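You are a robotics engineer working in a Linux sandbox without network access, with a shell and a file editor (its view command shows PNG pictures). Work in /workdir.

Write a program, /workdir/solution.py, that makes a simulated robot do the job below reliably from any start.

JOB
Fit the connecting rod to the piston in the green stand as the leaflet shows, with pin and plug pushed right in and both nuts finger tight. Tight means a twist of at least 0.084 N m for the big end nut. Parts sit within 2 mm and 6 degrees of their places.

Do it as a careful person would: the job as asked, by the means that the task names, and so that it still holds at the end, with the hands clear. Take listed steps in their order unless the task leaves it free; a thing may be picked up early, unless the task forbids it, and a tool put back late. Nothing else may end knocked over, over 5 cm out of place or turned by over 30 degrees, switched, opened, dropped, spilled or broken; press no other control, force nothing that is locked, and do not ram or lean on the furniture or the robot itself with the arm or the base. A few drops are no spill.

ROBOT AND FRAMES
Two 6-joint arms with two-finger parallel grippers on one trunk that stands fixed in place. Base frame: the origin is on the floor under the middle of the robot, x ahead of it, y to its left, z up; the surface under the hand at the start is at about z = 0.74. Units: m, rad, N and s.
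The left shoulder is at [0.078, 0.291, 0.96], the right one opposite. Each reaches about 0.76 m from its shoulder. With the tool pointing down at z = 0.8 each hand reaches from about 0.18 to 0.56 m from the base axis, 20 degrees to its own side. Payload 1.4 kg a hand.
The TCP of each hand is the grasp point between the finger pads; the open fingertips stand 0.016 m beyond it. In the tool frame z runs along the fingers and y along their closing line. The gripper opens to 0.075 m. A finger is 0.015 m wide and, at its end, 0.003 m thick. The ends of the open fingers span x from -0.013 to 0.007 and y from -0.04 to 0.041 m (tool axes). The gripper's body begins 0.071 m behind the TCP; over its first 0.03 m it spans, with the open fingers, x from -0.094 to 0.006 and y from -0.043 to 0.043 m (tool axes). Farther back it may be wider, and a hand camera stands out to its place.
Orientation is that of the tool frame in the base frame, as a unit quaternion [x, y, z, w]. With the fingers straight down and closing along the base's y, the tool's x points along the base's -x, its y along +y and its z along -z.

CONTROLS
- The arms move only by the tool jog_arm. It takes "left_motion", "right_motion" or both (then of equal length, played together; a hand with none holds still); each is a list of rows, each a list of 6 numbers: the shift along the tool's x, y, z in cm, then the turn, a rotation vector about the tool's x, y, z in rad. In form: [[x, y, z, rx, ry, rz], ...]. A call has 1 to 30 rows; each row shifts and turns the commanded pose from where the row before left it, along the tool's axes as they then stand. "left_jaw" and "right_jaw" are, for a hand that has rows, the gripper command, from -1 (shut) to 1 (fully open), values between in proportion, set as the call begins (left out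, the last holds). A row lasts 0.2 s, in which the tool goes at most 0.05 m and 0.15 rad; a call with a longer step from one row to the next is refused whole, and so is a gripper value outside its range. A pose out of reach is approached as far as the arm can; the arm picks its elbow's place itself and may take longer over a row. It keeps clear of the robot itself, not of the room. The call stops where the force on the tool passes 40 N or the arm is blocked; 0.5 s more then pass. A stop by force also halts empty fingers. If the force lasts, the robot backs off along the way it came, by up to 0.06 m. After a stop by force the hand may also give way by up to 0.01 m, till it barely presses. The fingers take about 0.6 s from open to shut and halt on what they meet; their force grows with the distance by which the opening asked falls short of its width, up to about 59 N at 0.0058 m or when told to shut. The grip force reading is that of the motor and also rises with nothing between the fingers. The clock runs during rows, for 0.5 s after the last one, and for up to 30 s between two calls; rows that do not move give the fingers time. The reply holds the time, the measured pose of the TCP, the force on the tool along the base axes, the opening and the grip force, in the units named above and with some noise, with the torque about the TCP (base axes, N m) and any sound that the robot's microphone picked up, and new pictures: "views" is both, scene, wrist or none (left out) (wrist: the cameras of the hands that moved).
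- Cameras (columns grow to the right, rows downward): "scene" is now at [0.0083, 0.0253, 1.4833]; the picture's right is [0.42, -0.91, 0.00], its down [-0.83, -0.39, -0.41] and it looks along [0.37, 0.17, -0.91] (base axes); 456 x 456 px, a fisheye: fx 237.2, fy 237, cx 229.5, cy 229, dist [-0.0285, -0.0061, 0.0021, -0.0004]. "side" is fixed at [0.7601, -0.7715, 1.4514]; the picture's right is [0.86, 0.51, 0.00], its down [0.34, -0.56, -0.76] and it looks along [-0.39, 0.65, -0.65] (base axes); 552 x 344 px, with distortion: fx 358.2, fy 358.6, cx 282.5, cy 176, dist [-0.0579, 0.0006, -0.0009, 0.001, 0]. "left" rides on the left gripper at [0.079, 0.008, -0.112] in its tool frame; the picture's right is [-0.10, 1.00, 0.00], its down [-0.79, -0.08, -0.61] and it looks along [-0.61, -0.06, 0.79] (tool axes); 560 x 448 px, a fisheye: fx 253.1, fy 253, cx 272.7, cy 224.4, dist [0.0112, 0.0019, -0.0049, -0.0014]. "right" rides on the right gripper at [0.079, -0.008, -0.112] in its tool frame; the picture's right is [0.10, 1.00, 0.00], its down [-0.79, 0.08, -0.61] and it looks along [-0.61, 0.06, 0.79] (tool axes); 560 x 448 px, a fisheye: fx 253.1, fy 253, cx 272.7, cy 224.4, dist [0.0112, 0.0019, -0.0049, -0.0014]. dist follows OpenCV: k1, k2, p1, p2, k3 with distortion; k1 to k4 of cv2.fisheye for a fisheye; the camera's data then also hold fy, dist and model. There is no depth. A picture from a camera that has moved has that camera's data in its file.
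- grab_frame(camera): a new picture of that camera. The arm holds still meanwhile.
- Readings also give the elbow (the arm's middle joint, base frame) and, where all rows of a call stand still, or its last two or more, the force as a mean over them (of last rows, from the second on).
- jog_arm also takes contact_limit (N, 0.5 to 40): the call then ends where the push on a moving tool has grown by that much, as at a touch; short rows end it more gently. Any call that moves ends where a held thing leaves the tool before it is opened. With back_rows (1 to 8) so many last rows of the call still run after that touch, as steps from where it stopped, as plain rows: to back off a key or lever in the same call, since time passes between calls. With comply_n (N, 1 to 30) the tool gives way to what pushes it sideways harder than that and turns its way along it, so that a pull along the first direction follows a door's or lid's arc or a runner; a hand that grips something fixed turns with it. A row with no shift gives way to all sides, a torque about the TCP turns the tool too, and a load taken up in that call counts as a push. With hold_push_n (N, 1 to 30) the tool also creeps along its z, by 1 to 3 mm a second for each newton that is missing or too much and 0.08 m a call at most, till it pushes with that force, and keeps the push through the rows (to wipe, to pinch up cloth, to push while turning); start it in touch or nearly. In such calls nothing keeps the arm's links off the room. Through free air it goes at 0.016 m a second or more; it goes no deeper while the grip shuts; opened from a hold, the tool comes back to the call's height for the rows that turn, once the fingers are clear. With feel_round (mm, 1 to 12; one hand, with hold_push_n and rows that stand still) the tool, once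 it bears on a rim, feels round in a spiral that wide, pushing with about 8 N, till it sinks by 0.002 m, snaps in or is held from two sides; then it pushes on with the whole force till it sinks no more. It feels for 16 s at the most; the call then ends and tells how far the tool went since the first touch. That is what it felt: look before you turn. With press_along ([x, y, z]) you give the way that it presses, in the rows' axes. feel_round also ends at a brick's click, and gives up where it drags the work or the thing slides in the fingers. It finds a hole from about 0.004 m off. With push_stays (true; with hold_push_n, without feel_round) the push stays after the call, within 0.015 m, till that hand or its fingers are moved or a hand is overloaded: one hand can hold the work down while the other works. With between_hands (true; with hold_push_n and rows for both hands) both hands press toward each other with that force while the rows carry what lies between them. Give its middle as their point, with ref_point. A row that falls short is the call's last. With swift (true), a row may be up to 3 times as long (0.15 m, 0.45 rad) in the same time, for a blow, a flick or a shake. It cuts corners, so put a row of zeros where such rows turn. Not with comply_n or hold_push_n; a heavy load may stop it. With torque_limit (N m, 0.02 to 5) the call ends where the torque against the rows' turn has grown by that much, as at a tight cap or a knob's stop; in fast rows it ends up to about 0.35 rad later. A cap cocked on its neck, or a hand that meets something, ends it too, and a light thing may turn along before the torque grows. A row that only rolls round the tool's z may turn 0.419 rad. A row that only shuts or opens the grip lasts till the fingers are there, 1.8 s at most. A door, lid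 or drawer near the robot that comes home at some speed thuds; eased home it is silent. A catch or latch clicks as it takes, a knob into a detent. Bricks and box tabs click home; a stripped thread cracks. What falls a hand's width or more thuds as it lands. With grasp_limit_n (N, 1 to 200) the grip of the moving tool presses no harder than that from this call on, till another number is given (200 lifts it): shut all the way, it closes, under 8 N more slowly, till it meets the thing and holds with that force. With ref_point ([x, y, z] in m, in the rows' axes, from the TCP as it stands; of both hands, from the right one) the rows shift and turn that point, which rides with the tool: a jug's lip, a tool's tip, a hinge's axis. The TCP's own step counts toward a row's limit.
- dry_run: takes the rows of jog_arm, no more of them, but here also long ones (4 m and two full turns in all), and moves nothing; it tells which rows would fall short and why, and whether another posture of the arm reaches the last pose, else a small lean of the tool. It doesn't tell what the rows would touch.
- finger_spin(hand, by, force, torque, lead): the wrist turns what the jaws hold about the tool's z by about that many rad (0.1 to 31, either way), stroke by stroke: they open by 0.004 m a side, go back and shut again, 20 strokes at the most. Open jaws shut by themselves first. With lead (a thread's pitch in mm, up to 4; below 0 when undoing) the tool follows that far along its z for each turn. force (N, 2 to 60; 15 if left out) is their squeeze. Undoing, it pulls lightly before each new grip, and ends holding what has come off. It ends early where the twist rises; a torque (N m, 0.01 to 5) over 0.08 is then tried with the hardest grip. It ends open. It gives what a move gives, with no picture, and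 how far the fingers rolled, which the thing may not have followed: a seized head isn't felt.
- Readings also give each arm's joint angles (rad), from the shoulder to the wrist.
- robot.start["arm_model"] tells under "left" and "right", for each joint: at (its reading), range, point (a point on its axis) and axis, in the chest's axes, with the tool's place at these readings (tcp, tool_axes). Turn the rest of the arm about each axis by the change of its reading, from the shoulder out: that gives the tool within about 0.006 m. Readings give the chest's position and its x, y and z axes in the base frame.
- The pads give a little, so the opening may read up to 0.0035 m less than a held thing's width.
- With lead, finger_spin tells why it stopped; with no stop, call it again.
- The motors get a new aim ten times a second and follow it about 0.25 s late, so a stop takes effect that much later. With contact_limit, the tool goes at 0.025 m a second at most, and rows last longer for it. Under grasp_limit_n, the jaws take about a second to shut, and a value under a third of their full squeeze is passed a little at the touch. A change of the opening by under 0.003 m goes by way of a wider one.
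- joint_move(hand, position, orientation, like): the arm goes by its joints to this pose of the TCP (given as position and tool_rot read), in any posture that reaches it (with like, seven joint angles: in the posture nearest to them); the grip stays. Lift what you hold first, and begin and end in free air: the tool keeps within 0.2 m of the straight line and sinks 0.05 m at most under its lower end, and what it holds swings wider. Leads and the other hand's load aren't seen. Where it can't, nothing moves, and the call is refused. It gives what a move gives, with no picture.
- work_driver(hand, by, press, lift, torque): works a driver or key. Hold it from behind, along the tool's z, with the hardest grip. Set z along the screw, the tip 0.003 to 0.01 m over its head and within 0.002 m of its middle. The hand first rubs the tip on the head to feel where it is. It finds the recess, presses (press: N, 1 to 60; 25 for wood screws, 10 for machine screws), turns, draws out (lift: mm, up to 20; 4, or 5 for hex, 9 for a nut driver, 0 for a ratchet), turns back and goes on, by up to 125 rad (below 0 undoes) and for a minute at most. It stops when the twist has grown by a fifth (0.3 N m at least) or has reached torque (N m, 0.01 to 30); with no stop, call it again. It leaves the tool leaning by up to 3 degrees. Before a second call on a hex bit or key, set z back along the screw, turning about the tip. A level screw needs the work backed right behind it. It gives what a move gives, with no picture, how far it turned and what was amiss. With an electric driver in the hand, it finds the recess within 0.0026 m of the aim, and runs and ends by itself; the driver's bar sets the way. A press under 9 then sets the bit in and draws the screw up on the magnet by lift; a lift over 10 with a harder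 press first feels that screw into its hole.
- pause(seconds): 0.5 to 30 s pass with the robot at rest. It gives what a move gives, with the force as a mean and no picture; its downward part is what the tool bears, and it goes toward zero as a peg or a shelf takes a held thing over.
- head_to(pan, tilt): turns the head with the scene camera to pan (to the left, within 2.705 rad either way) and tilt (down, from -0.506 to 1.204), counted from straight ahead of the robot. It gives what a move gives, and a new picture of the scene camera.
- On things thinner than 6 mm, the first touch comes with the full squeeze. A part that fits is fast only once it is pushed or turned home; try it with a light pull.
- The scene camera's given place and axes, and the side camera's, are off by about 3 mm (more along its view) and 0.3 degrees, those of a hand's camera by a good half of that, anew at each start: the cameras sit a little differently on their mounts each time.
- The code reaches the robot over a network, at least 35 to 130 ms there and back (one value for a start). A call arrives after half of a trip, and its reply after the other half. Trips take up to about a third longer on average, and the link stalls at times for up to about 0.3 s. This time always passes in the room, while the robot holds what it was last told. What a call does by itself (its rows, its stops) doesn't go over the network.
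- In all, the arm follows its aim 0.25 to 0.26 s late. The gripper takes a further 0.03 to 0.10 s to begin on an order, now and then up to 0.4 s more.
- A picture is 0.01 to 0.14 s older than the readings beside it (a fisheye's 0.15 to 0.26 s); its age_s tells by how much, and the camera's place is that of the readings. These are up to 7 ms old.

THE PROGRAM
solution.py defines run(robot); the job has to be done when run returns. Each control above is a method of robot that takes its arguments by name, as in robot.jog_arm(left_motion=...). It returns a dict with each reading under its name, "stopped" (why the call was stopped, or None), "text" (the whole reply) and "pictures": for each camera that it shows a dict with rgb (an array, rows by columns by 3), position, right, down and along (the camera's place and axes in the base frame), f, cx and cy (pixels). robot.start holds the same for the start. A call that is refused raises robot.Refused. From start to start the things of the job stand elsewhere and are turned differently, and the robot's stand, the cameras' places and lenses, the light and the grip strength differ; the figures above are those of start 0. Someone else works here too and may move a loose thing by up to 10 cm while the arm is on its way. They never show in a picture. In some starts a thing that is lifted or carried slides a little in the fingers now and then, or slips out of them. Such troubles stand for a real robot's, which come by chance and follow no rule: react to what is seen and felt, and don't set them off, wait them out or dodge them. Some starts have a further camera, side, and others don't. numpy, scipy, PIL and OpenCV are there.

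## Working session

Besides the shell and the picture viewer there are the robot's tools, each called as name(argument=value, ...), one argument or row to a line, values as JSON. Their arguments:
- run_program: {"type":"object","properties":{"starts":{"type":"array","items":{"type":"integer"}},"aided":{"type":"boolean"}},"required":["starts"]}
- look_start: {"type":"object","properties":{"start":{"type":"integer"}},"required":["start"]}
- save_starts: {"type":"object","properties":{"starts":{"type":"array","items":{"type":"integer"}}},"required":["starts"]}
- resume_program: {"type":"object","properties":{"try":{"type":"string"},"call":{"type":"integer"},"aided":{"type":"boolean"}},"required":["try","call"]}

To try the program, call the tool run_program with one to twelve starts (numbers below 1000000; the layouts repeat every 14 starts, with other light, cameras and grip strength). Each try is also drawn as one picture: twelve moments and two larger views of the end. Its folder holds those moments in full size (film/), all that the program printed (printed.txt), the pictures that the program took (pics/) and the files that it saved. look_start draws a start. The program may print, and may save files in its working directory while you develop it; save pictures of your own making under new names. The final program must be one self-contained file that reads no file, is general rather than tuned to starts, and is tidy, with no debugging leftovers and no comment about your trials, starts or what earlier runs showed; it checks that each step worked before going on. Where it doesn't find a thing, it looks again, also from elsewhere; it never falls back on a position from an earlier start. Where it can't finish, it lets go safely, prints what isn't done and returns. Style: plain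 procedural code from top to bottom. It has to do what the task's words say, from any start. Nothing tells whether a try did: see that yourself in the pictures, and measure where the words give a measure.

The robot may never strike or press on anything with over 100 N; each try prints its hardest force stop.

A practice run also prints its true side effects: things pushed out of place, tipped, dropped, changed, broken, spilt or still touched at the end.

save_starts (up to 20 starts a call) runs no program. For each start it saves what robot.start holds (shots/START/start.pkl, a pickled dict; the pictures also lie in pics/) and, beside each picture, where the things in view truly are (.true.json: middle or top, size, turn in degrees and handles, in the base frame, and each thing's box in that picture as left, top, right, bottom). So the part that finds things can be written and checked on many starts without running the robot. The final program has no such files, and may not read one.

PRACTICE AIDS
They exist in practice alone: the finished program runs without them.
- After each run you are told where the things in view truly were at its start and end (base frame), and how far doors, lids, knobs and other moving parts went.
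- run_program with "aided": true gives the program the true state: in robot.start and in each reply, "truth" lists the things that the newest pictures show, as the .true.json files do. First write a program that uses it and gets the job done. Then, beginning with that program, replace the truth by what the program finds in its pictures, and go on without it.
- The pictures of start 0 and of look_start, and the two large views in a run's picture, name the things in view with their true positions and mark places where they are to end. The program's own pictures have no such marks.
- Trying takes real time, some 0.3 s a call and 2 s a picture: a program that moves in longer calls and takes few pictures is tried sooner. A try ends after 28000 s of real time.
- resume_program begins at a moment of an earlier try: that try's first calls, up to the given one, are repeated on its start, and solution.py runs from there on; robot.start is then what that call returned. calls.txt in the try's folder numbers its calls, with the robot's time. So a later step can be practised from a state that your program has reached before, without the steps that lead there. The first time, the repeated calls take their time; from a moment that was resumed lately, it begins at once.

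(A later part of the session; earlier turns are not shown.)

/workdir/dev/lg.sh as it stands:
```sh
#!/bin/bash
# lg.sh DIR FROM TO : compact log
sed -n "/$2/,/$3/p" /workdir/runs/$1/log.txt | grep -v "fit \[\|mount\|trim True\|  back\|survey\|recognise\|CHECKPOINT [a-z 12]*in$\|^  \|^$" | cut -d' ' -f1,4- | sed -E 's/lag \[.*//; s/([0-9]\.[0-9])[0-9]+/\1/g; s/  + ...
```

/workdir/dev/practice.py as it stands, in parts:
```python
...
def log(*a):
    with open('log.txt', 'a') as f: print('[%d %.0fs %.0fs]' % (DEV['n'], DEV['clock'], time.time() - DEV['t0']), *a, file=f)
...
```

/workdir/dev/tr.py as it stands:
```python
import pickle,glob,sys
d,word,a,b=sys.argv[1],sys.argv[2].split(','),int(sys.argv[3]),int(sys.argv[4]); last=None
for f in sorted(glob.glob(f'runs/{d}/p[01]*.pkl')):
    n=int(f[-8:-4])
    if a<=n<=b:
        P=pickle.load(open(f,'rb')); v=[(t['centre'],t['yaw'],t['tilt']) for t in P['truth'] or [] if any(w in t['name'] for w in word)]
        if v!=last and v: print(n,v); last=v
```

run_program(
  starts=[126,127,129,130,131,132,133,134,135,136,137,139],
  aided=true,
)

```text
start 126: the program ran to its end; ended at 1630 s after 764 calls; force stops 0; side effects: none; picture: runs/041_start126/film.png
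truly, at the start (base frame, m): connecting rod middle [0.432, 0.104, 0.749], turned -76.0 degrees; gudgeon pin middle [0.45, -0.119, 0.758], turned -76.0 degrees; pin plug middle [0.462, -0.163, 0.758], turned -76.0 degrees; bearing shell middle [0.437, -0.025, 0.75], turned 27.0 degrees; rod cap middle [0.402, 0.307, 0.752], turned -13.0 degrees; big end nut middle [0.645, -0.196, 0.746], turned 20.0 degrees; big end nut middle [0.617, -0.313, 0.746], turned 2.0 degrees; engine piston middle [0.57, 0.0, 0.781], turned -90.0 degrees; pin block middle [0.462, -0.167, 0.747], turned -76.0 degrees
truly, at the end (base frame, m): connecting rod middle [0.57, 0.0, 0.852], turned 90.0 degrees; gudgeon pin middle [0.57, 0.0, 0.786], turned -90.0 degrees; pin plug middle [0.55, 0.0, 0.786], turned -89.0 degrees; bearing shell middle [0.57, 0.0, 0.881], turned 90.0 degrees; rod cap middle [0.57, 0.0, 0.903], turned -89.0 degrees; big end nut middle [0.57, 0.026, 0.921], turned -22.0 degrees; big end nut middle [0.57, -0.026, 0.921], turned -27.0 degrees
All parts are fitted.

start 127: the program ran to its end; ended at 1351 s after 605 calls; force stops 0; side effects: none; picture: runs/041_start127/film.png
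truly, at the start (base frame, m): connecting rod middle [0.581, 0.2, 0.749], turned -121.0 degrees; gudgeon pin middle [0.436, -0.129, 0.758], turned -91.0 degrees; pin plug middle [0.437, -0.174, 0.758], turned -91.0 degrees; bearing shell middle [0.626, 0.074, 0.75], turned 19.0 degrees; rod cap middle [0.429, -0.03, 0.752], turned 163.0 degrees; big end nut middle [0.684, -0.016, 0.746], turned 102.0 degrees; big end nut middle [0.504, -0.106, 0.746], turned -47.0 degrees; pin block middle [0.435, -0.179, 0.747], turned -91.0 degrees; engine piston middle [0.57, 0.0, 0.781], turned -90.0 degrees
truly, at the end (base frame, m): connecting rod middle [0.57, 0.0, 0.852], turned 90.0 degrees; gudgeon pin middle [0.571, 0.0, 0.786], turned -90.0 degrees; pin plug middle [0.551, 0.0, 0.786], turned -90.0 degrees; bearing shell middle [0.57, 0.0, 0.881], turned 90.0 degrees; rod cap middle [0.571, 0.0, 0.903], turned 91.0 degrees; big end nut middle [0.57, -0.026, 0.921], turned 30.0 degrees; big end nut middle [0.57, 0.026, 0.921], turned -85.0 degrees
All parts are fitted.

start 129: the program ran to its end; ended at 1376 s after 655 calls; force stops 0; side effects: none; picture: runs/041_start129/film.png
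truly, at the start (base frame, m): connecting rod middle [0.7, -0.204, 0.749], turned -167.0 degrees; gudgeon pin middle [0.424, -0.385, 0.758], turned -151.0 degrees; pin plug middle [0.385, -0.408, 0.758], turned -151.0 degrees; bearing shell middle [0.489, -0.236, 0.75], turned 116.0 degrees; rod cap middle [0.523, -0.075, 0.752], turned -8.0 degrees; big end nut middle [0.576, -0.457, 0.746], turned -133.0 degrees; big end nut middle [0.505, -0.475, 0.746], turned 134.0 degrees; pin block middle [0.381, -0.409, 0.747], turned -151.0 degrees; engine piston middle [0.544, -0.332, 0.781], turned -135.0 degrees; leaflet middle [0.482, -0.719, 0.873], turned -131.0 degrees
truly, at the end (base frame, m): connecting rod middle [0.545, -0.333, 0.852], turned 45.0 degrees; gudgeon pin middle [0.545, -0.333, 0.786], turned -135.0 degrees; pin plug middle [0.531, -0.319, 0.786], turned -136.0 degrees; bearing shell middle [0.545, -0.332, 0.881], turned 45.0 degrees; rod cap middle [0.545, -0.333, 0.903], turned -135.0 degrees; big end nut middle [0.563, -0.314, 0.921], turned 180.0 degrees; big end nut middle [0.526, -0.351, 0.921], turned 57.0 degrees; pin block middle [0.381, -0.409, 0.747], turned -151.0 degrees; leaflet middle [0.482, -0.719, 0.873], turned -131.0 degrees; engine piston middle [0.545, -0.333, 0.781], turned -135.0 degrees
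All parts are fitted.

start 130: the program ran to its end; ended at 1349 s after 624 calls; force stops 0; side effects: none; picture: runs/041_start130/film.png
truly, at the start (base frame, m): connecting rod middle [0.368, 0.232, 0.749], turned -36.0 degrees; gudgeon pin middle [0.422, 0.086, 0.758], turned -33.0 degrees; pin plug middle [0.461, 0.062, 0.758], turned -33.0 degrees; bearing shell middle [0.482, 0.218, 0.75], turned 19.0 degrees; rod cap middle [0.573, 0.408, 0.752], turned -13.0 degrees; big end nut middle [0.719, 0.219, 0.746], turned 84.0 degrees; big end nut middle [0.683, 0.078, 0.746], turned -76.0 degrees; engine piston middle [0.545, 0.262, 0.781], turned -45.0 degrees; pin block middle [0.464, 0.059, 0.747], turned -33.0 degrees
truly, at the end (base frame, m): connecting rod middle [0.545, 0.262, 0.852], turned 135.0 degrees; gudgeon pin middle [0.545, 0.262, 0.786], turned -45.0 degrees; pin plug middle [0.531, 0.248, 0.786], turned -45.0 degrees; bearing shell middle [0.545, 0.262, 0.881], turned 135.0 degrees; rod cap middle [0.545, 0.262, 0.903], turned -44.0 degrees; big end nut middle [0.563, 0.243, 0.921], turned 56.0 degrees; big end nut middle [0.527, 0.28, 0.921], turned -127.0 degrees
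All parts are fitted.

start 131: the program ran to its end; ended at 1742 s after 780 calls; force stops 0; side effects: none; picture: runs/041_start131/film.png
truly, at the start (base frame, m): connecting rod middle [0.53, 0.142, 0.749], turned -72.0 degrees; gudgeon pin middle [0.436, -0.085, 0.758], turned -87.0 degrees; pin plug middle [0.44, -0.13, 0.758], turned -87.0 degrees; bearing shell middle [0.423, -0.322, 0.75], turned -19.0 degrees; rod cap middle [0.59, 0.316, 0.752], turned -42.0 degrees; big end nut middle [0.644, -0.079, 0.746], turned -97.0 degrees; big end nut middle [0.493, -0.285, 0.746], turned -155.0 degrees; pin block middle [0.439, -0.134, 0.747], turned -87.0 degrees; engine piston middle [0.57, 0.0, 0.781], turned -90.0 degrees
truly, at the end (base frame, m): connecting rod middle [0.57, 0.0, 0.852], turned 90.0 degrees; gudgeon pin middle [0.57, 0.0, 0.786], turned -90.0 degrees; pin plug middle [0.55, 0.0, 0.786], turned 89.0 degrees; bearing shell middle [0.569, 0.0, 0.881], turned -90.0 degrees; rod cap middle [0.57, 0.0, 0.903], turned -90.0 degrees; big end nut middle [0.824, 0.119, 0.746], turned -64.0 degrees; big end nut middle [0.57, 0.026, 0.921], turned -140.0 degrees
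Trying again: the nut 2 was not found.
Trying again: no hand can take the nut 2 from where it lies to its place.
Trying again: no hand can take the nut 2 from where it lies to its place.
Trying again: no hand can take the nut 2 from where it lies to its place.
Trying again: no hand can take the nut 2 from where it lies to its place.
Stopped: the nut 2 would not go home. Not fitted: nut 2.

start 132: the program ran to its end; ended at 1421 s after 670 calls; force stops 0; side effects: none; picture: runs/041_start132/film.png
truly, at the start (base frame, m): connecting rod middle [0.565, 0.215, 0.749], turned -83.0 degrees; gudgeon pin middle [0.475, -0.112, 0.758], turned -64.0 degrees; pin plug middle [0.496, -0.152, 0.758], turned -64.0 degrees; bearing shell middle [0.515, -0.25, 0.75], turned 51.0 degrees; rod cap middle [0.469, 0.036, 0.752], turned 44.0 degrees; big end nut middle [0.58, -0.169, 0.746], turned -106.0 degrees; big end nut middle [0.629, -0.317, 0.746], turned 149.0 degrees
truly, at the end (base frame, m): connecting rod middle [0.57, 0.0, 0.852], turned 90.0 degrees; gudgeon pin middle [0.571, 0.0, 0.786], turned -90.0 degrees; pin plug middle [0.551, 0.0, 0.786], turned -90.0 degrees; bearing shell middle [0.57, 0.001, 0.881], turned 90.0 degrees; rod cap middle [0.57, 0.001, 0.903], turned 90.0 degrees; big end nut middle [0.57, 0.026, 0.921], turned -146.0 degrees; big end nut middle [0.57, -0.026, 0.921], turned 152.0 degrees
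All parts are fitted.

start 133: the program ran to its end; ended at 1783 s after 783 calls; force stops 0; side effects: none; picture: runs/041_start133/film.png
truly, at the start (base frame, m): connecting rod middle [0.487, 0.26, 0.749], turned -97.0 degrees; gudgeon pin middle [0.457, -0.018, 0.758], turned -60.0 degrees; pin plug middle [0.481, -0.056, 0.758], turned -60.0 degrees; bearing shell middle [0.523, 0.087, 0.75], turned 61.0 degrees; rod cap middle [0.437, 0.156, 0.752], turned -84.0 degrees; big end nut middle [0.608, 0.025, 0.746], turned 167.0 degrees; big end nut middle [0.669, -0.094, 0.746], turned 72.0 degrees; engine piston middle [0.62, 0.15, 0.781], turned -90.0 degrees; pin block middle [0.482, -0.061, 0.747], turned -60.0 degrees
truly, at the end (base frame, m): connecting rod middle [0.62, 0.15, 0.852], turned 90.0 degrees; gudgeon pin middle [0.621, 0.15, 0.786], turned 90.0 degrees; pin plug middle [0.601, 0.15, 0.786], turned -90.0 degrees; bearing shell middle [0.62, 0.15, 0.881], turned 90.0 degrees; rod cap middle [0.621, 0.151, 0.903], turned -90.0 degrees; big end nut middle [0.62, 0.124, 0.921], turned 170.0 degrees; big end nut middle [0.62, 0.176, 0.921], turned 54.0 degrees
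Trying again: the pin could not be picked up.
All parts are fitted.

start 134: the program ran to its end; ended at 1385 s after 626 calls; force stops 0; side effects: none; picture: runs/041_start134/film.png
truly, at the start (base frame, m): connecting rod middle [0.507, 0.19, 0.749], turned -105.0 degrees; gudgeon pin middle [0.447, -0.136, 0.758], turned -128.0 degrees; pin plug middle [0.42, -0.173, 0.758], turned -128.0 degrees; bearing shell middle [0.503, -0.012, 0.75], turned -164.0 degrees; rod cap middle [0.404, -0.006, 0.752], turned -28.0 degrees; big end nut middle [0.568, -0.135, 0.746], turned 93.0 degrees; big end nut middle [0.546, -0.205, 0.746], turned -139.0 degrees; engine piston middle [0.57, 0.0, 0.781], turned -90.0 degrees; pin block middle [0.417, -0.175, 0.747], turned -128.0 degrees
truly, at the end (base frame, m): connecting rod middle [0.57, 0.0, 0.852], turned 90.0 degrees; gudgeon pin middle [0.571, 0.0, 0.786], turned -90.0 degrees; pin plug middle [0.551, 0.0, 0.786], turned -88.0 degrees; bearing shell middle [0.57, 0.0, 0.881], turned -90.0 degrees; rod cap middle [0.571, 0.0, 0.903], turned -89.0 degrees; big end nut middle [0.57, -0.026, 0.921], turned 31.0 degrees; big end nut middle [0.57, 0.026, 0.921], turned 156.0 degrees
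All parts are fitted.

start 135: the program ran to its end; ended at 1364 s after 588 calls; force stops 0; side effects: none; picture: runs/041_start135/film.png
truly, at the start (base frame, m): connecting rod middle [0.668, 0.229, 0.749], turned -100.0 degrees; gudgeon pin middle [0.347, -0.01, 0.758], turned -74.0 degrees; pin plug middle [0.361, -0.053, 0.758], turned -74.0 degrees; bearing shell middle [0.484, -0.006, 0.75], turned -88.0 degrees; rod cap middle [0.454, 0.188, 0.752], turned -21.0 degrees; big end nut middle [0.523, -0.089, 0.746], turned -86.0 degrees; big end nut middle [0.521, -0.161, 0.746], turned -56.0 degrees
truly, at the end (base frame, m): connecting rod middle [0.57, 0.1, 0.852], turned 90.0 degrees; gudgeon pin middle [0.571, 0.1, 0.786], turned -90.0 degrees; pin plug middle [0.551, 0.1, 0.786], turned -89.0 degrees; bearing shell middle [0.57, 0.1, 0.881], turned -90.0 degrees; rod cap middle [0.571, 0.101, 0.903], turned -90.0 degrees; big end nut middle [0.571, 0.126, 0.921], turned -74.0 degrees; big end nut middle [0.57, 0.074, 0.921], turned -80.0 degrees
All parts are fitted.

start 136: the program ran to its end; ended at 2010 s after 1022 calls; force stops 0; side effects: none; picture: runs/041_start136/film.png
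truly, at the start (base frame, m): connecting rod middle [0.459, 0.091, 0.749], turned -107.0 degrees; gudgeon pin middle [0.407, -0.115, 0.758], turned -79.0 degrees; pin plug middle [0.418, -0.159, 0.758], turned -79.0 degrees; bearing shell middle [0.539, -0.11, 0.75], turned -47.0 degrees; rod cap middle [0.54, 0.319, 0.752], turned -155.0 degrees; big end nut middle [0.62, -0.187, 0.746], turned 132.0 degrees; big end nut middle [0.556, -0.237, 0.746], turned -108.0 degrees; pin block middle [0.417, -0.163, 0.747], turned -79.0 degrees; engine piston middle [0.62, -0.05, 0.781], turned -90.0 degrees
truly, at the end (base frame, m): connecting rod middle [0.62, -0.05, 0.852], turned 90.0 degrees; gudgeon pin middle [0.621, -0.05, 0.786], turned -90.0 degrees; pin plug middle [0.601, -0.05, 0.786], turned -91.0 degrees; bearing shell middle [0.621, -0.05, 0.881], turned -90.0 degrees; rod cap middle [0.62, -0.05, 0.903], turned 91.0 degrees; big end nut middle [0.62, -0.076, 0.921], turned 85.0 degrees; big end nut middle [0.62, -0.024, 0.921], turned -148.0 degrees
All parts are fitted.

start 137: the program ran to its end; ended at 1651 s after 788 calls; force stops 0; side effects: none; picture: runs/041_start137/film.png
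truly, at the start (base frame, m): connecting rod middle [0.543, 0.168, 0.749], turned -82.0 degrees; gudgeon pin middle [0.41, -0.054, 0.758], turned -70.0 degrees; pin plug middle [0.427, -0.095, 0.758], turned -70.0 degrees; bearing shell middle [0.55, -0.166, 0.75], turned 14.0 degrees; rod cap middle [0.689, 0.225, 0.752], turned 160.0 degrees; big end nut middle [0.638, -0.143, 0.746], turned 31.0 degrees; big end nut middle [0.517, -0.16, 0.746], turned 56.0 degrees
truly, at the end (base frame, m): connecting rod middle [0.57, 0.0, 0.852], turned 90.0 degrees; gudgeon pin middle [0.571, 0.0, 0.786], turned -90.0 degrees; pin plug middle [0.551, 0.0, 0.786], turned 94.0 degrees; bearing shell middle [0.571, 0.0, 0.881], turned 90.0 degrees; rod cap middle [0.571, 0.0, 0.903], turned 91.0 degrees; big end nut middle [0.57, -0.026, 0.921], turned -24.0 degrees; big end nut middle [0.57, 0.026, 0.921], turned 38.0 degrees
All parts are fitted.

start 139: the program ran to its end; ended at 1723 s after 804 calls; force stops 0; side effects: none; picture: runs/041_start139/film.png
truly, at the start (base frame, m): connecting rod middle [0.623, 0.21, 0.749], turned -65.0 degrees; gudgeon pin middle [0.445, -0.099, 0.758], turned -122.0 degrees; pin plug middle [0.422, -0.138, 0.758], turned -122.0 degrees; bearing shell middle [0.625, -0.162, 0.75], turned -13.0 degrees; rod cap middle [0.4, 0.241, 0.752], turned 17.0 degrees; big end nut middle [0.516, -0.149, 0.746], turned -162.0 degrees; big end nut middle [0.523, -0.211, 0.746], turned -138.0 degrees; engine piston middle [0.57, 0.0, 0.781], turned -90.0 degrees; pin block middle [0.418, -0.141, 0.747], turned -122.0 degrees
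truly, at the end (base frame, m): connecting rod middle [0.57, 0.0, 0.852], turned 89.0 degrees; gudgeon pin middle [0.571, 0.0, 0.786], turned -90.0 degrees; pin plug middle [0.551, 0.0, 0.786], turned -90.0 degrees; bearing shell middle [0.57, -0.001, 0.881], turned -91.0 degrees; rod cap middle [0.57, 0.0, 0.903], turned 89.0 degrees; big end nut middle [0.57, 0.026, 0.921], turned -142.0 degrees; big end nut middle [0.665, -0.025, 0.747], turned -108.0 degrees
Trying again: the nut 1 slipped out of the fingers.
Trying again: the nut 2 slipped out of the fingers.
Trying again: no hand can take the nut 2 from where it lies to its place.
Trying again: no hand can take the nut 2 from where it lies to its place.
Trying again: no hand can take the nut 2 from where it lies to its place.
Trying again: no hand can take the nut 2 from where it lies to its place.
Trying again: no hand can take the nut 2 from where it lies to its place.
Stopped: the nut 2 would not go home. Not fitted: nut 2.
```

```bash
cd /workdir; cp -r src old/src_041; cat > dev/ov.sh <<'EOF'
#!/bin/bash
for d in "$@"; do echo -n "${d#*start}: "; sed -n '/CHECKPOINT cal/,$p' $d/log.txt | grep "enter\|CHECKPOINT.*done\|SLIP\| grasp \| plan " | awk '{ if ($4=="enter") printf "e"; else if ($4=="plan") printf "p"; else if ($4=="grasp") printf "g"; else if ($4=="SLIPPED") printf "!"; else printf " %s%s(%s) ", $5,$6, substr($1,2)} END {print ""}' | sed 's/done//g; s/pg/G/g'; done
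EOF
chmod +x dev/ov.sh; dev/ov.sh runs/041_*; for d in runs/041_*; do echo -n "${d#*start}: "; grep -B3 -m1 RECHECK $d/log.txt | grep in_work | sed 's/.*\] \[(/(/' | tr -d '\n'; sed -n '/RECHECK/,/RECHECK [TF]/p' $d/log.txt | grep " stroke \|in_work" | sed -E 's/.*stroke (\[[^]]*\]).*/\1/; s/.*in_work.*\] \[\(/(/' | sed -E 's/\(\[[^]]*\], //g' | tr '\n' ' '; echo; done
```

```text
126: GGeeeeeeeGee rod(177) Gee pin(244) Gee plug(307) Ge shell(339) Ge cap(380) Geeeeeee nut1(572)  plug(592) Ge nut2(730)  plug(762) 
127: GGee rod(101) Ge pin(144) Gee plug(197) Ge shell(234) Ge cap(271) Ge nut1(397)  plug(414) GGe nut2(570)  plug(603) 
129: GGeeeeeeeGee rod(184) Ge pin(229) Gee plug(281) Ge shell(310) Ge cap(344) Geee nut1(482)  plug(498) Ge nut2(623)  plug(654) 
130: Gee rod(84) Gee pin(159) Gee plug(210) GGe shell(256) GGe cap(305) Ge nut1(427)  plug(442) GGe nut2(580)  plug(623) 
131: GGee rod(101) pGe pin(160) GeeGee plug(310) Ge shell(345) Ge cap(376) Ge nut1(564)  plug(582) Ge (lan)  (lan)  (lan)  (lan) 
132: GGeee rod(108) pGe pin(171) GeeeGee plug(308) Ge shell(334) Ge cap(362) Ge nut1(496)  plug(515) Ge nut2(632)  plug(669) 
133: GGee rod(103) ppGpppppGGe pin(281) Gee plug(340) Ge shell(368) Ge cap(404) GGe nut1(551)  plug(567) Ge nut2(747)  plug(782) 
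134: GGee rod(103) Ge pin(171) Gee plug(235) GGe shell(285) Ge cap(316) Ge nut1(451)  plug(468) Ge nut2(591)  plug(625) 
135: GGee rod(122) GGe pin(187) Gee plug(243) Ge shell(274) Ge cap(305) Ge nut1(418)  plug(434) Ge nut2(558)  plug(587) 
136: Geeeeee rod(141) Gee pin(233) Gee plug(294) Ge shell(319) GGegegegege cap(519) Ge nut1(718)  plug(739) Geee nut2(983)  plug(1021) 
137: GGee rod(109) Ge pin(173) GeeGGeeGee plug(363) GGee shell(431) GGe cap(482) Ge nut1(607)  plug(624) Ge nut2(754)  plug(787) 
139: GGee rod(114) pGe pin(179) Gee plug(247) GeeeeeeeGe shell(418) Ge cap(444) G!Ge nut1(595)  plug(612) G!ppppp (lan)  (lan) ppp (lan) p (lan)  (lan) 
126: ([0.57, 0.026, 0.921], -22.0, 0), ([0.57, -0.026, 0.921], -28.0, 0)]-22.0, 0), -28.0, 0)] [13.8 12.7 12.6 13.7] -23.0, 0), -28.0, 0)] 
127: ([0.57, -0.026, 0.921], 30.0, 0), ([0.57, 0.026, 0.921], -85.0, 0)]30.0, 0), -85.0, 0)] [13.9 13.  12.4 13.3] 30.0, 0), -85.0, 0)] 
129: ([0.563, -0.314, 0.921], 180.0, 0), ([0.526, -0.351, 0.921], 57.0, 0)]-180.0, 0), 57.0, 0)] [13.9 13.  12.5 13.6] -180.0, 0), 58.0, 0)] 
130: ([0.563, 0.243, 0.921], 55.0, 0), ([0.527, 0.28, 0.921], -127.0, 0)]56.0, 0), -127.0, 0)] [13.7 14.  13.  12.2 12.6  0. ] 56.0, 0), -127.0, 0)] [13.7 14.  13.  12.2 12.6  0. ] 55.0, 0), -127.0, 0)] 
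131: 
132: ([0.57, 0.026, 0.921], -146.0, 0), ([0.57, -0.026, 0.921], 152.0, 0)]-146.0, 0), 152.0, 0)] [13.9 13.2 12.5 13.5] -147.0, 0), 152.0, 0)] 
133: ([0.62, 0.124, 0.921], 170.0, 0), ([0.62, 0.176, 0.921], 55.0, 0)]170.0, 0), 56.0, 0)] [13.7 12.5 12.9 13.9] 170.0, 0), 54.0, 0)] 
134: ([0.57, -0.026, 0.921], 31.0, 0), ([0.57, 0.026, 0.921], 156.0, 0)]31.0, 0), 156.0, 0)] [13.9 12.9 12.5 13.5] 31.0, 0), 155.0, 0)] 
135: ([0.57, 0.126, 0.921], -74.0, 0), ([0.57, 0.074, 0.921], -80.0, 0)]-74.0, 0), -80.0, 0)] [13.8 12.7 12.3 13.5] -75.0, 0), -80.0, 0)] 
136: ([0.62, -0.076, 0.921], 85.0, 0), ([0.62, -0.024, 0.921], -146.0, 0)]85.0, 0), -146.0, 0)] [12.5 13.4] 85.0, 0), -148.0, 0)] 
137: ([0.57, -0.026, 0.921], -24.0, 0), ([0.57, 0.026, 0.921], 38.0, 0)]-25.0, 0), 38.0, 0)] [13.9 12.6 12.8 13.7] -24.0, 0), 38.0, 0)] 
139: 
```

```bash
cd /workdir; sed -n '/CHECKPOINT nut 2$/,$p' runs/041_start131/log.txt | cut -c1-170 | head -50; echo;  W=150 dev/lg.sh 041_start139 "CHECKPOINT capdone" "xxxx" | grep -v "stroke\|in_work" | cut -c1-200 | head -70
```

```text
[612 1277s 1717s] CHECKPOINT nut 2
[615 1282s 1726s]   fit ['stand'] 0.77 [-0.2 -0.7 -0.1 -0.3  0.7 -0.7]
[615 1282s 1726s]   fit ['nut'] 0.61 [ 0.   0.  -0.  -4.9  6.   0.3]
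[617 1284s 1731s]   fit ['stand'] 0.77 [-0.8  0.8 -0.2 -0.1  0.6  1.9]
[617 1284s 1731s]   fit ['nut'] 0.62 [ 0.   0.   0.  -0.2 -0.  -0.1]
[617 1284s 1731s] near [-0.4  0.9 24.8] [0.1 0.2 0.2] lag [-1.4 -3.6 -2.5 -6.   3.9 -0.4]
[618 1285s 1732s]   trim True 1 [ 0.  -0.9 -1.7]
[619 1286s 1735s] enter 0 0 [-0.1 -0.7 17.7]
[620 1288s 1738s]   work 0.5 0 [2.7 1.  6.6]
[621 1290s 1741s]   work 1.5 0 [6.7 3.3 5.6]
[622 1292s 1744s]   work 2.5 0 [ 6.9 -0.4 -5.3]
[624 1294s 1748s] NOTE jog_arm None heard: thud
[625 1296s 1750s] strokes left 60 50 0.32240535318198854
[625 1296s 1750s] strokes left 60 56 0.5960689699355803
[625 1296s 1750s] strokes left 60 62 0.790569704475518
[625 1296s 1750s] strokes left 60 68 0.8923982531415691
[625 1296s 1750s] strokes right 120 56 0.1090060440261591
[625 1296s 1750s] strokes right 120 62 0.3473909862205771
[625 1296s 1750s] strokes right 120 68 0.4272732175813856
[625 1296s 1750s] strokes right 60 50 0.8051889136980701
[625 1296s 1750s] strokes right 60 56 0.9751663371853916
[625 1296s 1750s] strokes right 60 62 0.9487535512831898
[625 1296s 1750s] strokes right 60 68 0.8980616438303718
[628 1300s 1755s]   fit ['stand'] 0.77 [-0.5 -0.2 -0.4 -0.4  1.  -0.1]
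[630 1304s 1762s]   fit ['stand'] 0.76 [-0.2  0.2  0.1  0.4  0.7  0. ]
[630 1304s 1762s]   fit ['nut'] 0.52 [  0.5  -0.6   1.1   0.8   3.3 251.5]
[630 1304s 1762s]   fit ['nut'] 0.52 [  -2.5    0.1   -5.4    6.2  -13.2 -176.8]
[630 1304s 1762s] in_work nut 2 False [0.  0.  8.2] [-0.  0.  0.] [([0.824, 0.119, 0.746], -64.0, 90), ([0.57, 0.026, 0.921], -140.0, 0)]
[630 1304s 1762s]   trim True 0 [ 1.3  0.4 -0.2]
[631 1311s 1775s]   stroke [6.9] [-2.   1.7  0.  -3.7  6.6  6.2]
[633 1318s 1783s]   back [ 0.4 -0.1  1.7  1.9 -4.4 -4.1] [-0.4  0.  -1.2]
[634 1318s 1785s]   fit ['stand'] 0.77 [-0.6  0.7  0.1  0.7  0.3  0.8]
[634 1318s 1785s]   fit ['nut'] 0.48 [  0.1  -0.5   3.5   0.4  -6.2 -70.7]
[634 1318s 1785s]   fit ['nut'] 0.51 [ -3.7  -2.7  -6.    3.6  12.3 -20.5]
[634 1318s 1785s] in_work nut 2 False [0.  0.  7.8] [ 0. -0. -0.] [([0.824, 0.119, 0.746], -64.0, 90), ([0.57, 0.026, 0.921], -139.0, 0)]
[634 1318s 1785s]   trim True 0 [ 1.  -0.6  1.6]
[635 1321s 1790s]   stroke [6.9] [ 0.7 -0.4  2.7  1.5 -7.5  3.2]
[637 1324s 1793s]   back [-0.8 -1.  -4.5 -0.9  9.4 -3.5] [0.2 0.8 2. ]
[638 1324s 1795s]   fit ['stand'] 0.70 [ 2.5  0.5  0.8  1.9 -6.1  1.3]
[638 1324s 1795s]   fit ['nut'] 0.58 [-0.4  1.  -0.9  3.9 -3.2 89.9]
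[638 1324s 1795s]   fit ['nut'] 0.60 [-0.4  2.1 -0.8 -0.3 -6.9 75. ]
[638 1324s 1795s] in_work nut 2 True [-0.4  0.2  6.9] [ 0.2 -0.2  5.1] [([0.824, 0.119, 0.746], -64.0, 90), ([0.57, 0.026, 0.921], -140.0, 0)]
[640 1326s 1798s]   trim True 2 [-0.6 -0.3 -1.1]
[641 1329s 1802s]   stroke [7.2] [-0.1 -0.6 -3.5 -1.8  0.1  8.5]
[643 1332s 1806s]   back [-2.4 -0.7 -4.9 -7.  16.1 -2.3] [2.  1.3 5.5]
[644 1332s 1808s]   fit ['stand'] 0.77 [-1.2  0.1 -0.1 -0.7  2.   0.1]
[644 1332s 1808s]   fit ['nut'] 0.57 [ -0.    0.    0.4   2.4   6.9 342.2]
[644 1332s 1808s]   fit ['nut'] 0.56 [-0.1  2.1 -0.7  3.6  4.1 74.2]
[644 1332s 1808s] in_work nut 2 True [0.  0.  7.3] [ 0.1  0.4 19.6] [([0.824, 0.119, 0.746], -64.0, 90), ([0.57, 0.026, 0.921], -140.0, 0)]
[647 1336s 1811s]   trim True 3 [-1.3 -0.1 -2.6]

[444 CHECKPOINT capdone
[448 plan nut 1 right 0.6 None 0.6
[459 shut 12.2 [-0. 0.2 -0.1] ;[460 grasp nut 1 right 12.2 [0. 0. 0.1]
[461 CHECKPOINT nut 1
[462 NOTE jog_arm stopped in row 15 (right hand): the held thing left the tool; the commanded pose is now the measured one heard: thud | stopped in ro
[463 SLIPPED nut 1
[471 plan nut 1 right 0.9 None 0.9
[479 shut 12.2 [ 1.1 0. -0.2] ;[480 grasp nut 1 right 12.2 [-1.1 0. 0.2]
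[481 CHECKPOINT nut 1
[486 near [ 0.4 0.2 24.7] [ 0.1 -0.1 -0. ] 
[488 enter 0 0 [0.8 2.6 8.5]
s left 120 62 0.1
s left 120 68 0.3
s left 60 50 0.7
s left 60 56 0.9
s left 60 62 0.9
s left 60 68 0.8
s right 60 50 0.5
s right 60 56 0.7
s right 60 62 0.8
s right 60 68 0.8
[595 CHECKPOINT nut 1done
[612 copper 0.9
[612 CHECKPOINT plugdone
[615 plan nut 2 right 0.6 None 0.5
[627 shut 12.2 [ 0.3 -0.1 -0.2] ;[628 grasp nut 2 right 12.2 [-0.3 0. 0.2]
[629 CHECKPOINT nut 2
[630 NOTE jog_arm stopped in row 16 (right hand): the held thing left the tool; the commanded pose is now the measured one heard: thud | stopped in ro
[631 SLIPPED nut 2
s left 60 50 0.4
s left 60 56 0.6
s left 60 62 0.8
s left 60 68 0.8
s right 120 62 0.2
s right 120 68 0.4
s right 60 50 0.7
s right 60 56 0.9
s right 60 62 0.9
s right 60 68 0.8
[658 plan nut 2 right 3.5 [-0.9 -0.5 0.1 0.3] []
[665 plan nut 2 right 4.1 [-0.9 -0.5 0.1 0.3] []
[672 plan nut 2 right 4.3 [-0.8 -0.6 0.3 0.3] []
[685 plan nut 2 right 4.4 [-0.9 -0.4 0. 0.3] []
[692 shut 0.0 [-0.7 -0.1 0.2] ;[703 plan nut 2 right 5.2 [-0.9 -0.3 0.1 0.4] []
[710 Traceback (most recent call last):
<run_path>.Unfinished: can take the nut 2 from where it lies to its place
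[721 Traceback (most recent call last):
<run_path>.Unfinished: can take the nut 2 from where it lies to its place
[732 plan nut 2 right 5.3 [-0.9 -0.4 0. 0.3] []
[746 plan nut 2 right 6.2 [-0.9 -0.4 -0. 0.3] []
[759 plan nut 2 right 7.6 [-0.9 -0.4 -0. 0.3] []
[773 Traceback (most recent call last):
<run_path>.Unfinished: can take the nut 2 from where it lies to its place
[784 plan nut 2 right 7.8 [-0.9 -0.3 0. 0.3] []
[798 Traceback (most recent call last):
<run_path>.Unfinished: can take the nut 2 from where it lies to its place
[802 Traceback (most recent call last):
<run_path>.Unfinished: can take the nut 2 from where it lies to its place
[802 Traceback (most recent call last):
<run_path>.Unfinished: 2 would not go home
```

```bash
cd /workdir; for s in 126 129 136; do echo == $s; W=110 dev/lg.sh 041_start$s "CHECKPOINT rod$" "CHECKPOINT roddone" | cut -c1-230; python3 dev/tr.py 041_start$s conn 50 190 | tr '\n' ' ' | cut -c1-900; echo; done
```

```text
== 126
[87 CHECKPOINT rod
[92 near [-2. 2.7 31.1] [ 0.3 0.6 -0.1] 
[95 enter 0 0 [ 0.4 0.3 24.5]
 0.5 0 [ 1.1 -1.7 3.3] ; 1.5 0 [ 0.1 -3.5 3.6] ;[103 enter 2 0 [ 2.1 1.4 24.1]
 0.5 0 [0.1 1.3 2.8] ; 1.5 0 [0.3 0.6 3.4] ;[108 enter -2 0 [-2.3 0.6 24.4]
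 0.5 0 [-0.1 0.5 3.5] ; 1.5 0 [-0.2 0. 3.9] ;[114 enter 0 2 [ 1.2 0.6 25.5]
 0.5 0 [ 0.6 -1.9 2.8] ; 0.5 0 [ 0.5 -2.1 2.6] ; 1.5 0 [ 0.9 -2.3 3.1] ;[121 enter 0 -2 [-0.4 -2. 24.2]
 0.5 0 [-0.5 -0.3 2.8] ; 1.5 0 [-0.3 -0.3 3.1] ;[128 enter 3.5 0 [ 3.6 -0.7 24. ]
 0.5 0 [-0.1 -0.6 2.6] ; 1.5 0 [ 0.2 -0.9 2.7] ;[136 enter -3.5 0 [-4.4 -1.1 24.5]
 0.5 0 [ 0.3 -1.9 3.4] ; 1.5 0 [ 0.4 -2.4 3.8] ;[150 plan rod left 1.2 None 1.1
[157 shut 18.3 [ 1.4 0.4 -1.2] ;[158 grasp rod left 18.3 [-1.4 0. 1.2]
[159 CHECKPOINT rod
[164 near [-2.7 -0.4 32.4] [ 0.1 0.4 -0.4] 
[166 enter 0 0 [ 1. 0.5 25.1]
 0.5 0 [ 1.4 0.1 -0.3] ;[168 enter 0 0 [ 0.7 0.5 14.3]
 1 0 [0.7 0.4 2.3] ; 1 0 [1.4 1.4 1.9] ; 2.5 0 [1.1 1.4 1.4] ; 4 1 [-0.4 1. -8. ] ;[177 in_work rod True [-0.7 0.4 -1.7] [0. 0.2 0.7] [([0.5, 0.0, 0.8], 90.0, 0)]
[177 CHECKPOINT roddone
51 [([0.432, 0.104, 0.749], -76.0, 90)] 79 [([0.331, 0.117, 0.749], -18.0, 90)] 87 [([0.33, 0.115, 0.779], -18.0, 89)] 90 [([0.534, -0.002, 0.902], 88.0, 8)] 92 [([0.571, 0.002, 0.884], 88.0, 8)] 99 [([0.573, 0.001, 0.883], 89.0, 8)] 107 [([0.571, -0.001, 0.884], 88.0, 8)] 112 [([0.572, 0.0, 0.889], 89.0, 8)] 119 [([0.572, 0.0, 0.888], 88.0, 9)] 125 [([0.573, -0.001, 0.889], 89.0, 8)] 132 [([0.572, -0.001, 0.886], 88.0, 9)] 140 [([0.573, 0.0, 0.889], 89.0, 9)] 150 [([0.33, 0.114, 0.749], -18.0, 90)] 159 [([0.33, 0.114, 0.78], -18.0, 90)] 162 [([0.532, -0.001, 0.904], 89.0, 2)] 164 [([0.568, -0.001, 0.884], 88.0, 3)] 177 [([0.57, 0.0, 0.852], 90.0, 0)] 

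== 129
[92 CHECKPOINT rod
[98 near [ 0.4 1.5 33.9] [ 0. -0.2 0.2] 
[100 enter 0 0 [-0.2 -0.3 23.6]
 0.5 0 [0.1 0.8 2.6] ; 1.5 0 [0.2 1. 2.7] ;[108 enter 2 0 [ 1.4 0. 23.8]
 0.5 0 [0.3 1.5 2.6] ; 1.5 0 [0.6 1.8 2.8] ;[115 enter -2 0 [-2.8 -0.2 23.9]
 0.5 0 [-0.4 0.5 2.8] ; 1.5 0 [-0.1 1.1 2.9] ;[121 enter 0 2 [-0.7 0.8 23.7]
 0.5 0 [-0.5 -1.1 2.7] ; 1.5 0 [-0.3 -1. 2.7] ;[127 enter 0 -2 [-1.1 -2.6 23.2]
 0.5 0 [-0.3 0.7 2.5] ; 1.5 0 [-0.2 0.6 2.4] ;[135 enter 3.5 0 [ 3.3 -1.1 23.4]
 0.5 0 [ 0.5 -0.1 1.9] ; 1.5 0 [0.4 0.2 1.6] ;[142 enter -3.5 0 [-4. -0.7 24.1]
 0.5 0 [0.4 0.4 3.1] ; 1.5 0 [0.8 0.8 3.1] ;[157 plan rod right 1.2 None 1.2
[165 shut 18.3 [ 2.2 -0.1 -1.1] ;[166 grasp rod right 18.3 [-2.2 0. 1.1]
[167 CHECKPOINT rod
[173 near [ 1.8 3. 36.1] [ 0.2 -0.8 -0.2] 
[175 enter 0 0 [-0.7 -0.9 20.6]
[176 enter 0 0 [ 0.1 -0.2 10.8]
 1 0 [ 0.3 -0.3 0. ] ; 1 0 [0.5 0.2 0.8] ; 1 0 [ 0.4 0.3 -0.1] ;[184 in_work rod True [-0.8 -0.3 -2.3] [-0.4 -0.5 -0.8] [([0.5, -0.3, 0.8], 45.0, 0)]
[184 CHECKPOINT roddone
52 [([0.7, -0.204, 0.749], -167.0, 90)] 84 [([0.398, -0.186, 0.749], 160.0, 90)] 92 [([0.399, -0.184, 0.779], 160.0, 90)] 96 [([0.52, -0.304, 0.902], 46.0, 5)] 98 [([0.547, -0.333, 0.887], 46.0, 5)] 104 [([0.546, -0.334, 0.886], 46.0, 5)] 112 [([0.547, -0.334, 0.887], 45.0, 5)] 119 [([0.546, -0.334, 0.887], 45.0, 5)] 125 [([0.547, -0.334, 0.89], 46.0, 5)] 131 [([0.546, -0.334, 0.888], 45.0, 6)] 139 [([0.546, -0.334, 0.887], 45.0, 6)] 146 [([0.547, -0.333, 0.888], 46.0, 6)] 157 [([0.4, -0.184, 0.749], 160.0, 90)] 167 [([0.404, -0.182, 0.78], 160.0, 89)] 171 [([0.519, -0.303, 0.902], 45.0, 1)] 173 [([0.546, -0.331, 0.887], 44.0, 1)] 184 [([0.544, -0.333, 0.852], 45.0, 0)] 

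== 136
[66 CHECKPOINT rod
[72 near [-0.5 -1.4 33.6] [-0.5 0.3 0.1] 
[76 enter 0 0 [ 1. 0.6 26.6]
 0.5 0 [1.2 0.6 5.6] ; 1.5 0 [1.2 0.3 5.5] ;[83 enter 2 0 [ 3.2 2.1 27.6]
 0.5 0 [1.9 3.8 6.3] ; 1.5 0 [2. 4. 6.7] ;[90 enter -2 0 [-1.7 0.3 27.3]
 0.5 0 [0.8 1.4 2.4] ; 0.5 0 [0.8 1.5 2. ] ; 1.5 0 [ 0.5 -2. -2.1] ;[98 enter 0 0 [-0. 1.7 16.8]
 1 0 [-0.1 2.3 4.4] ; 1 0 [0. 2.8 4.2] ; 2.5 0 [0.1 3.2 4.5] ; 4 1 [-0.2 3. 4.8] ; 6 1.5 [-0.3 3.6 5.1] ;[113 enter 2 0 [ 2.6 0.6 14.6]
 1 0 [1.4 0.9 4.3] ; 2.5 0 [0.9 2.3 4.6] ; 4 1 [1. 1.8 3.8] ; 6 1.5 [1.5 0.6 3.6] ;[128 trim False 9 [ 2.5 -0.1 8.3]
[129 enter -2 0 [ 2.7 0.2 26.2]
 1 0 [ 4.6 1.1 13.7] ; 1 0 [ 1.2 -1.5 -1.1] ; 1 0 [ 0. -1.5 0.7] ; 1 0 [ 0.1 -0.8 0.5] ; 2.5 0 [ 0.2 -1.4 0.7] ; 4 1 [-0.9 1. 0.4] ; 6 1.5 [-0.7 0.5 -0.6] ;[141 in_work rod True [-0.7 0.4 -2. ] [0.1 0.3 0.4] [([0.6, -0.0, 0.8], 90
[141 CHECKPOINT roddone
51 [([0.459, 0.091, 0.749], -107.0, 90)] 66 [([0.459, 0.091, 0.777], -107.0, 90)] 70 [([0.58, -0.05, 0.898], 90.0, 2)] 72 [([0.618, -0.051, 0.884], 89.0, 1)] 80 [([0.618, -0.051, 0.883], 89.0, 1)] 87 [([0.619, -0.051, 0.882], 89.0, 1)] 105 [([0.619, -0.046, 0.879], 89.0, 2)] 119 [([0.619, -0.045, 0.878], 90.0, 5)] 141 [([0.62, -0.05, 0.852], 90.0, 0)] 
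```

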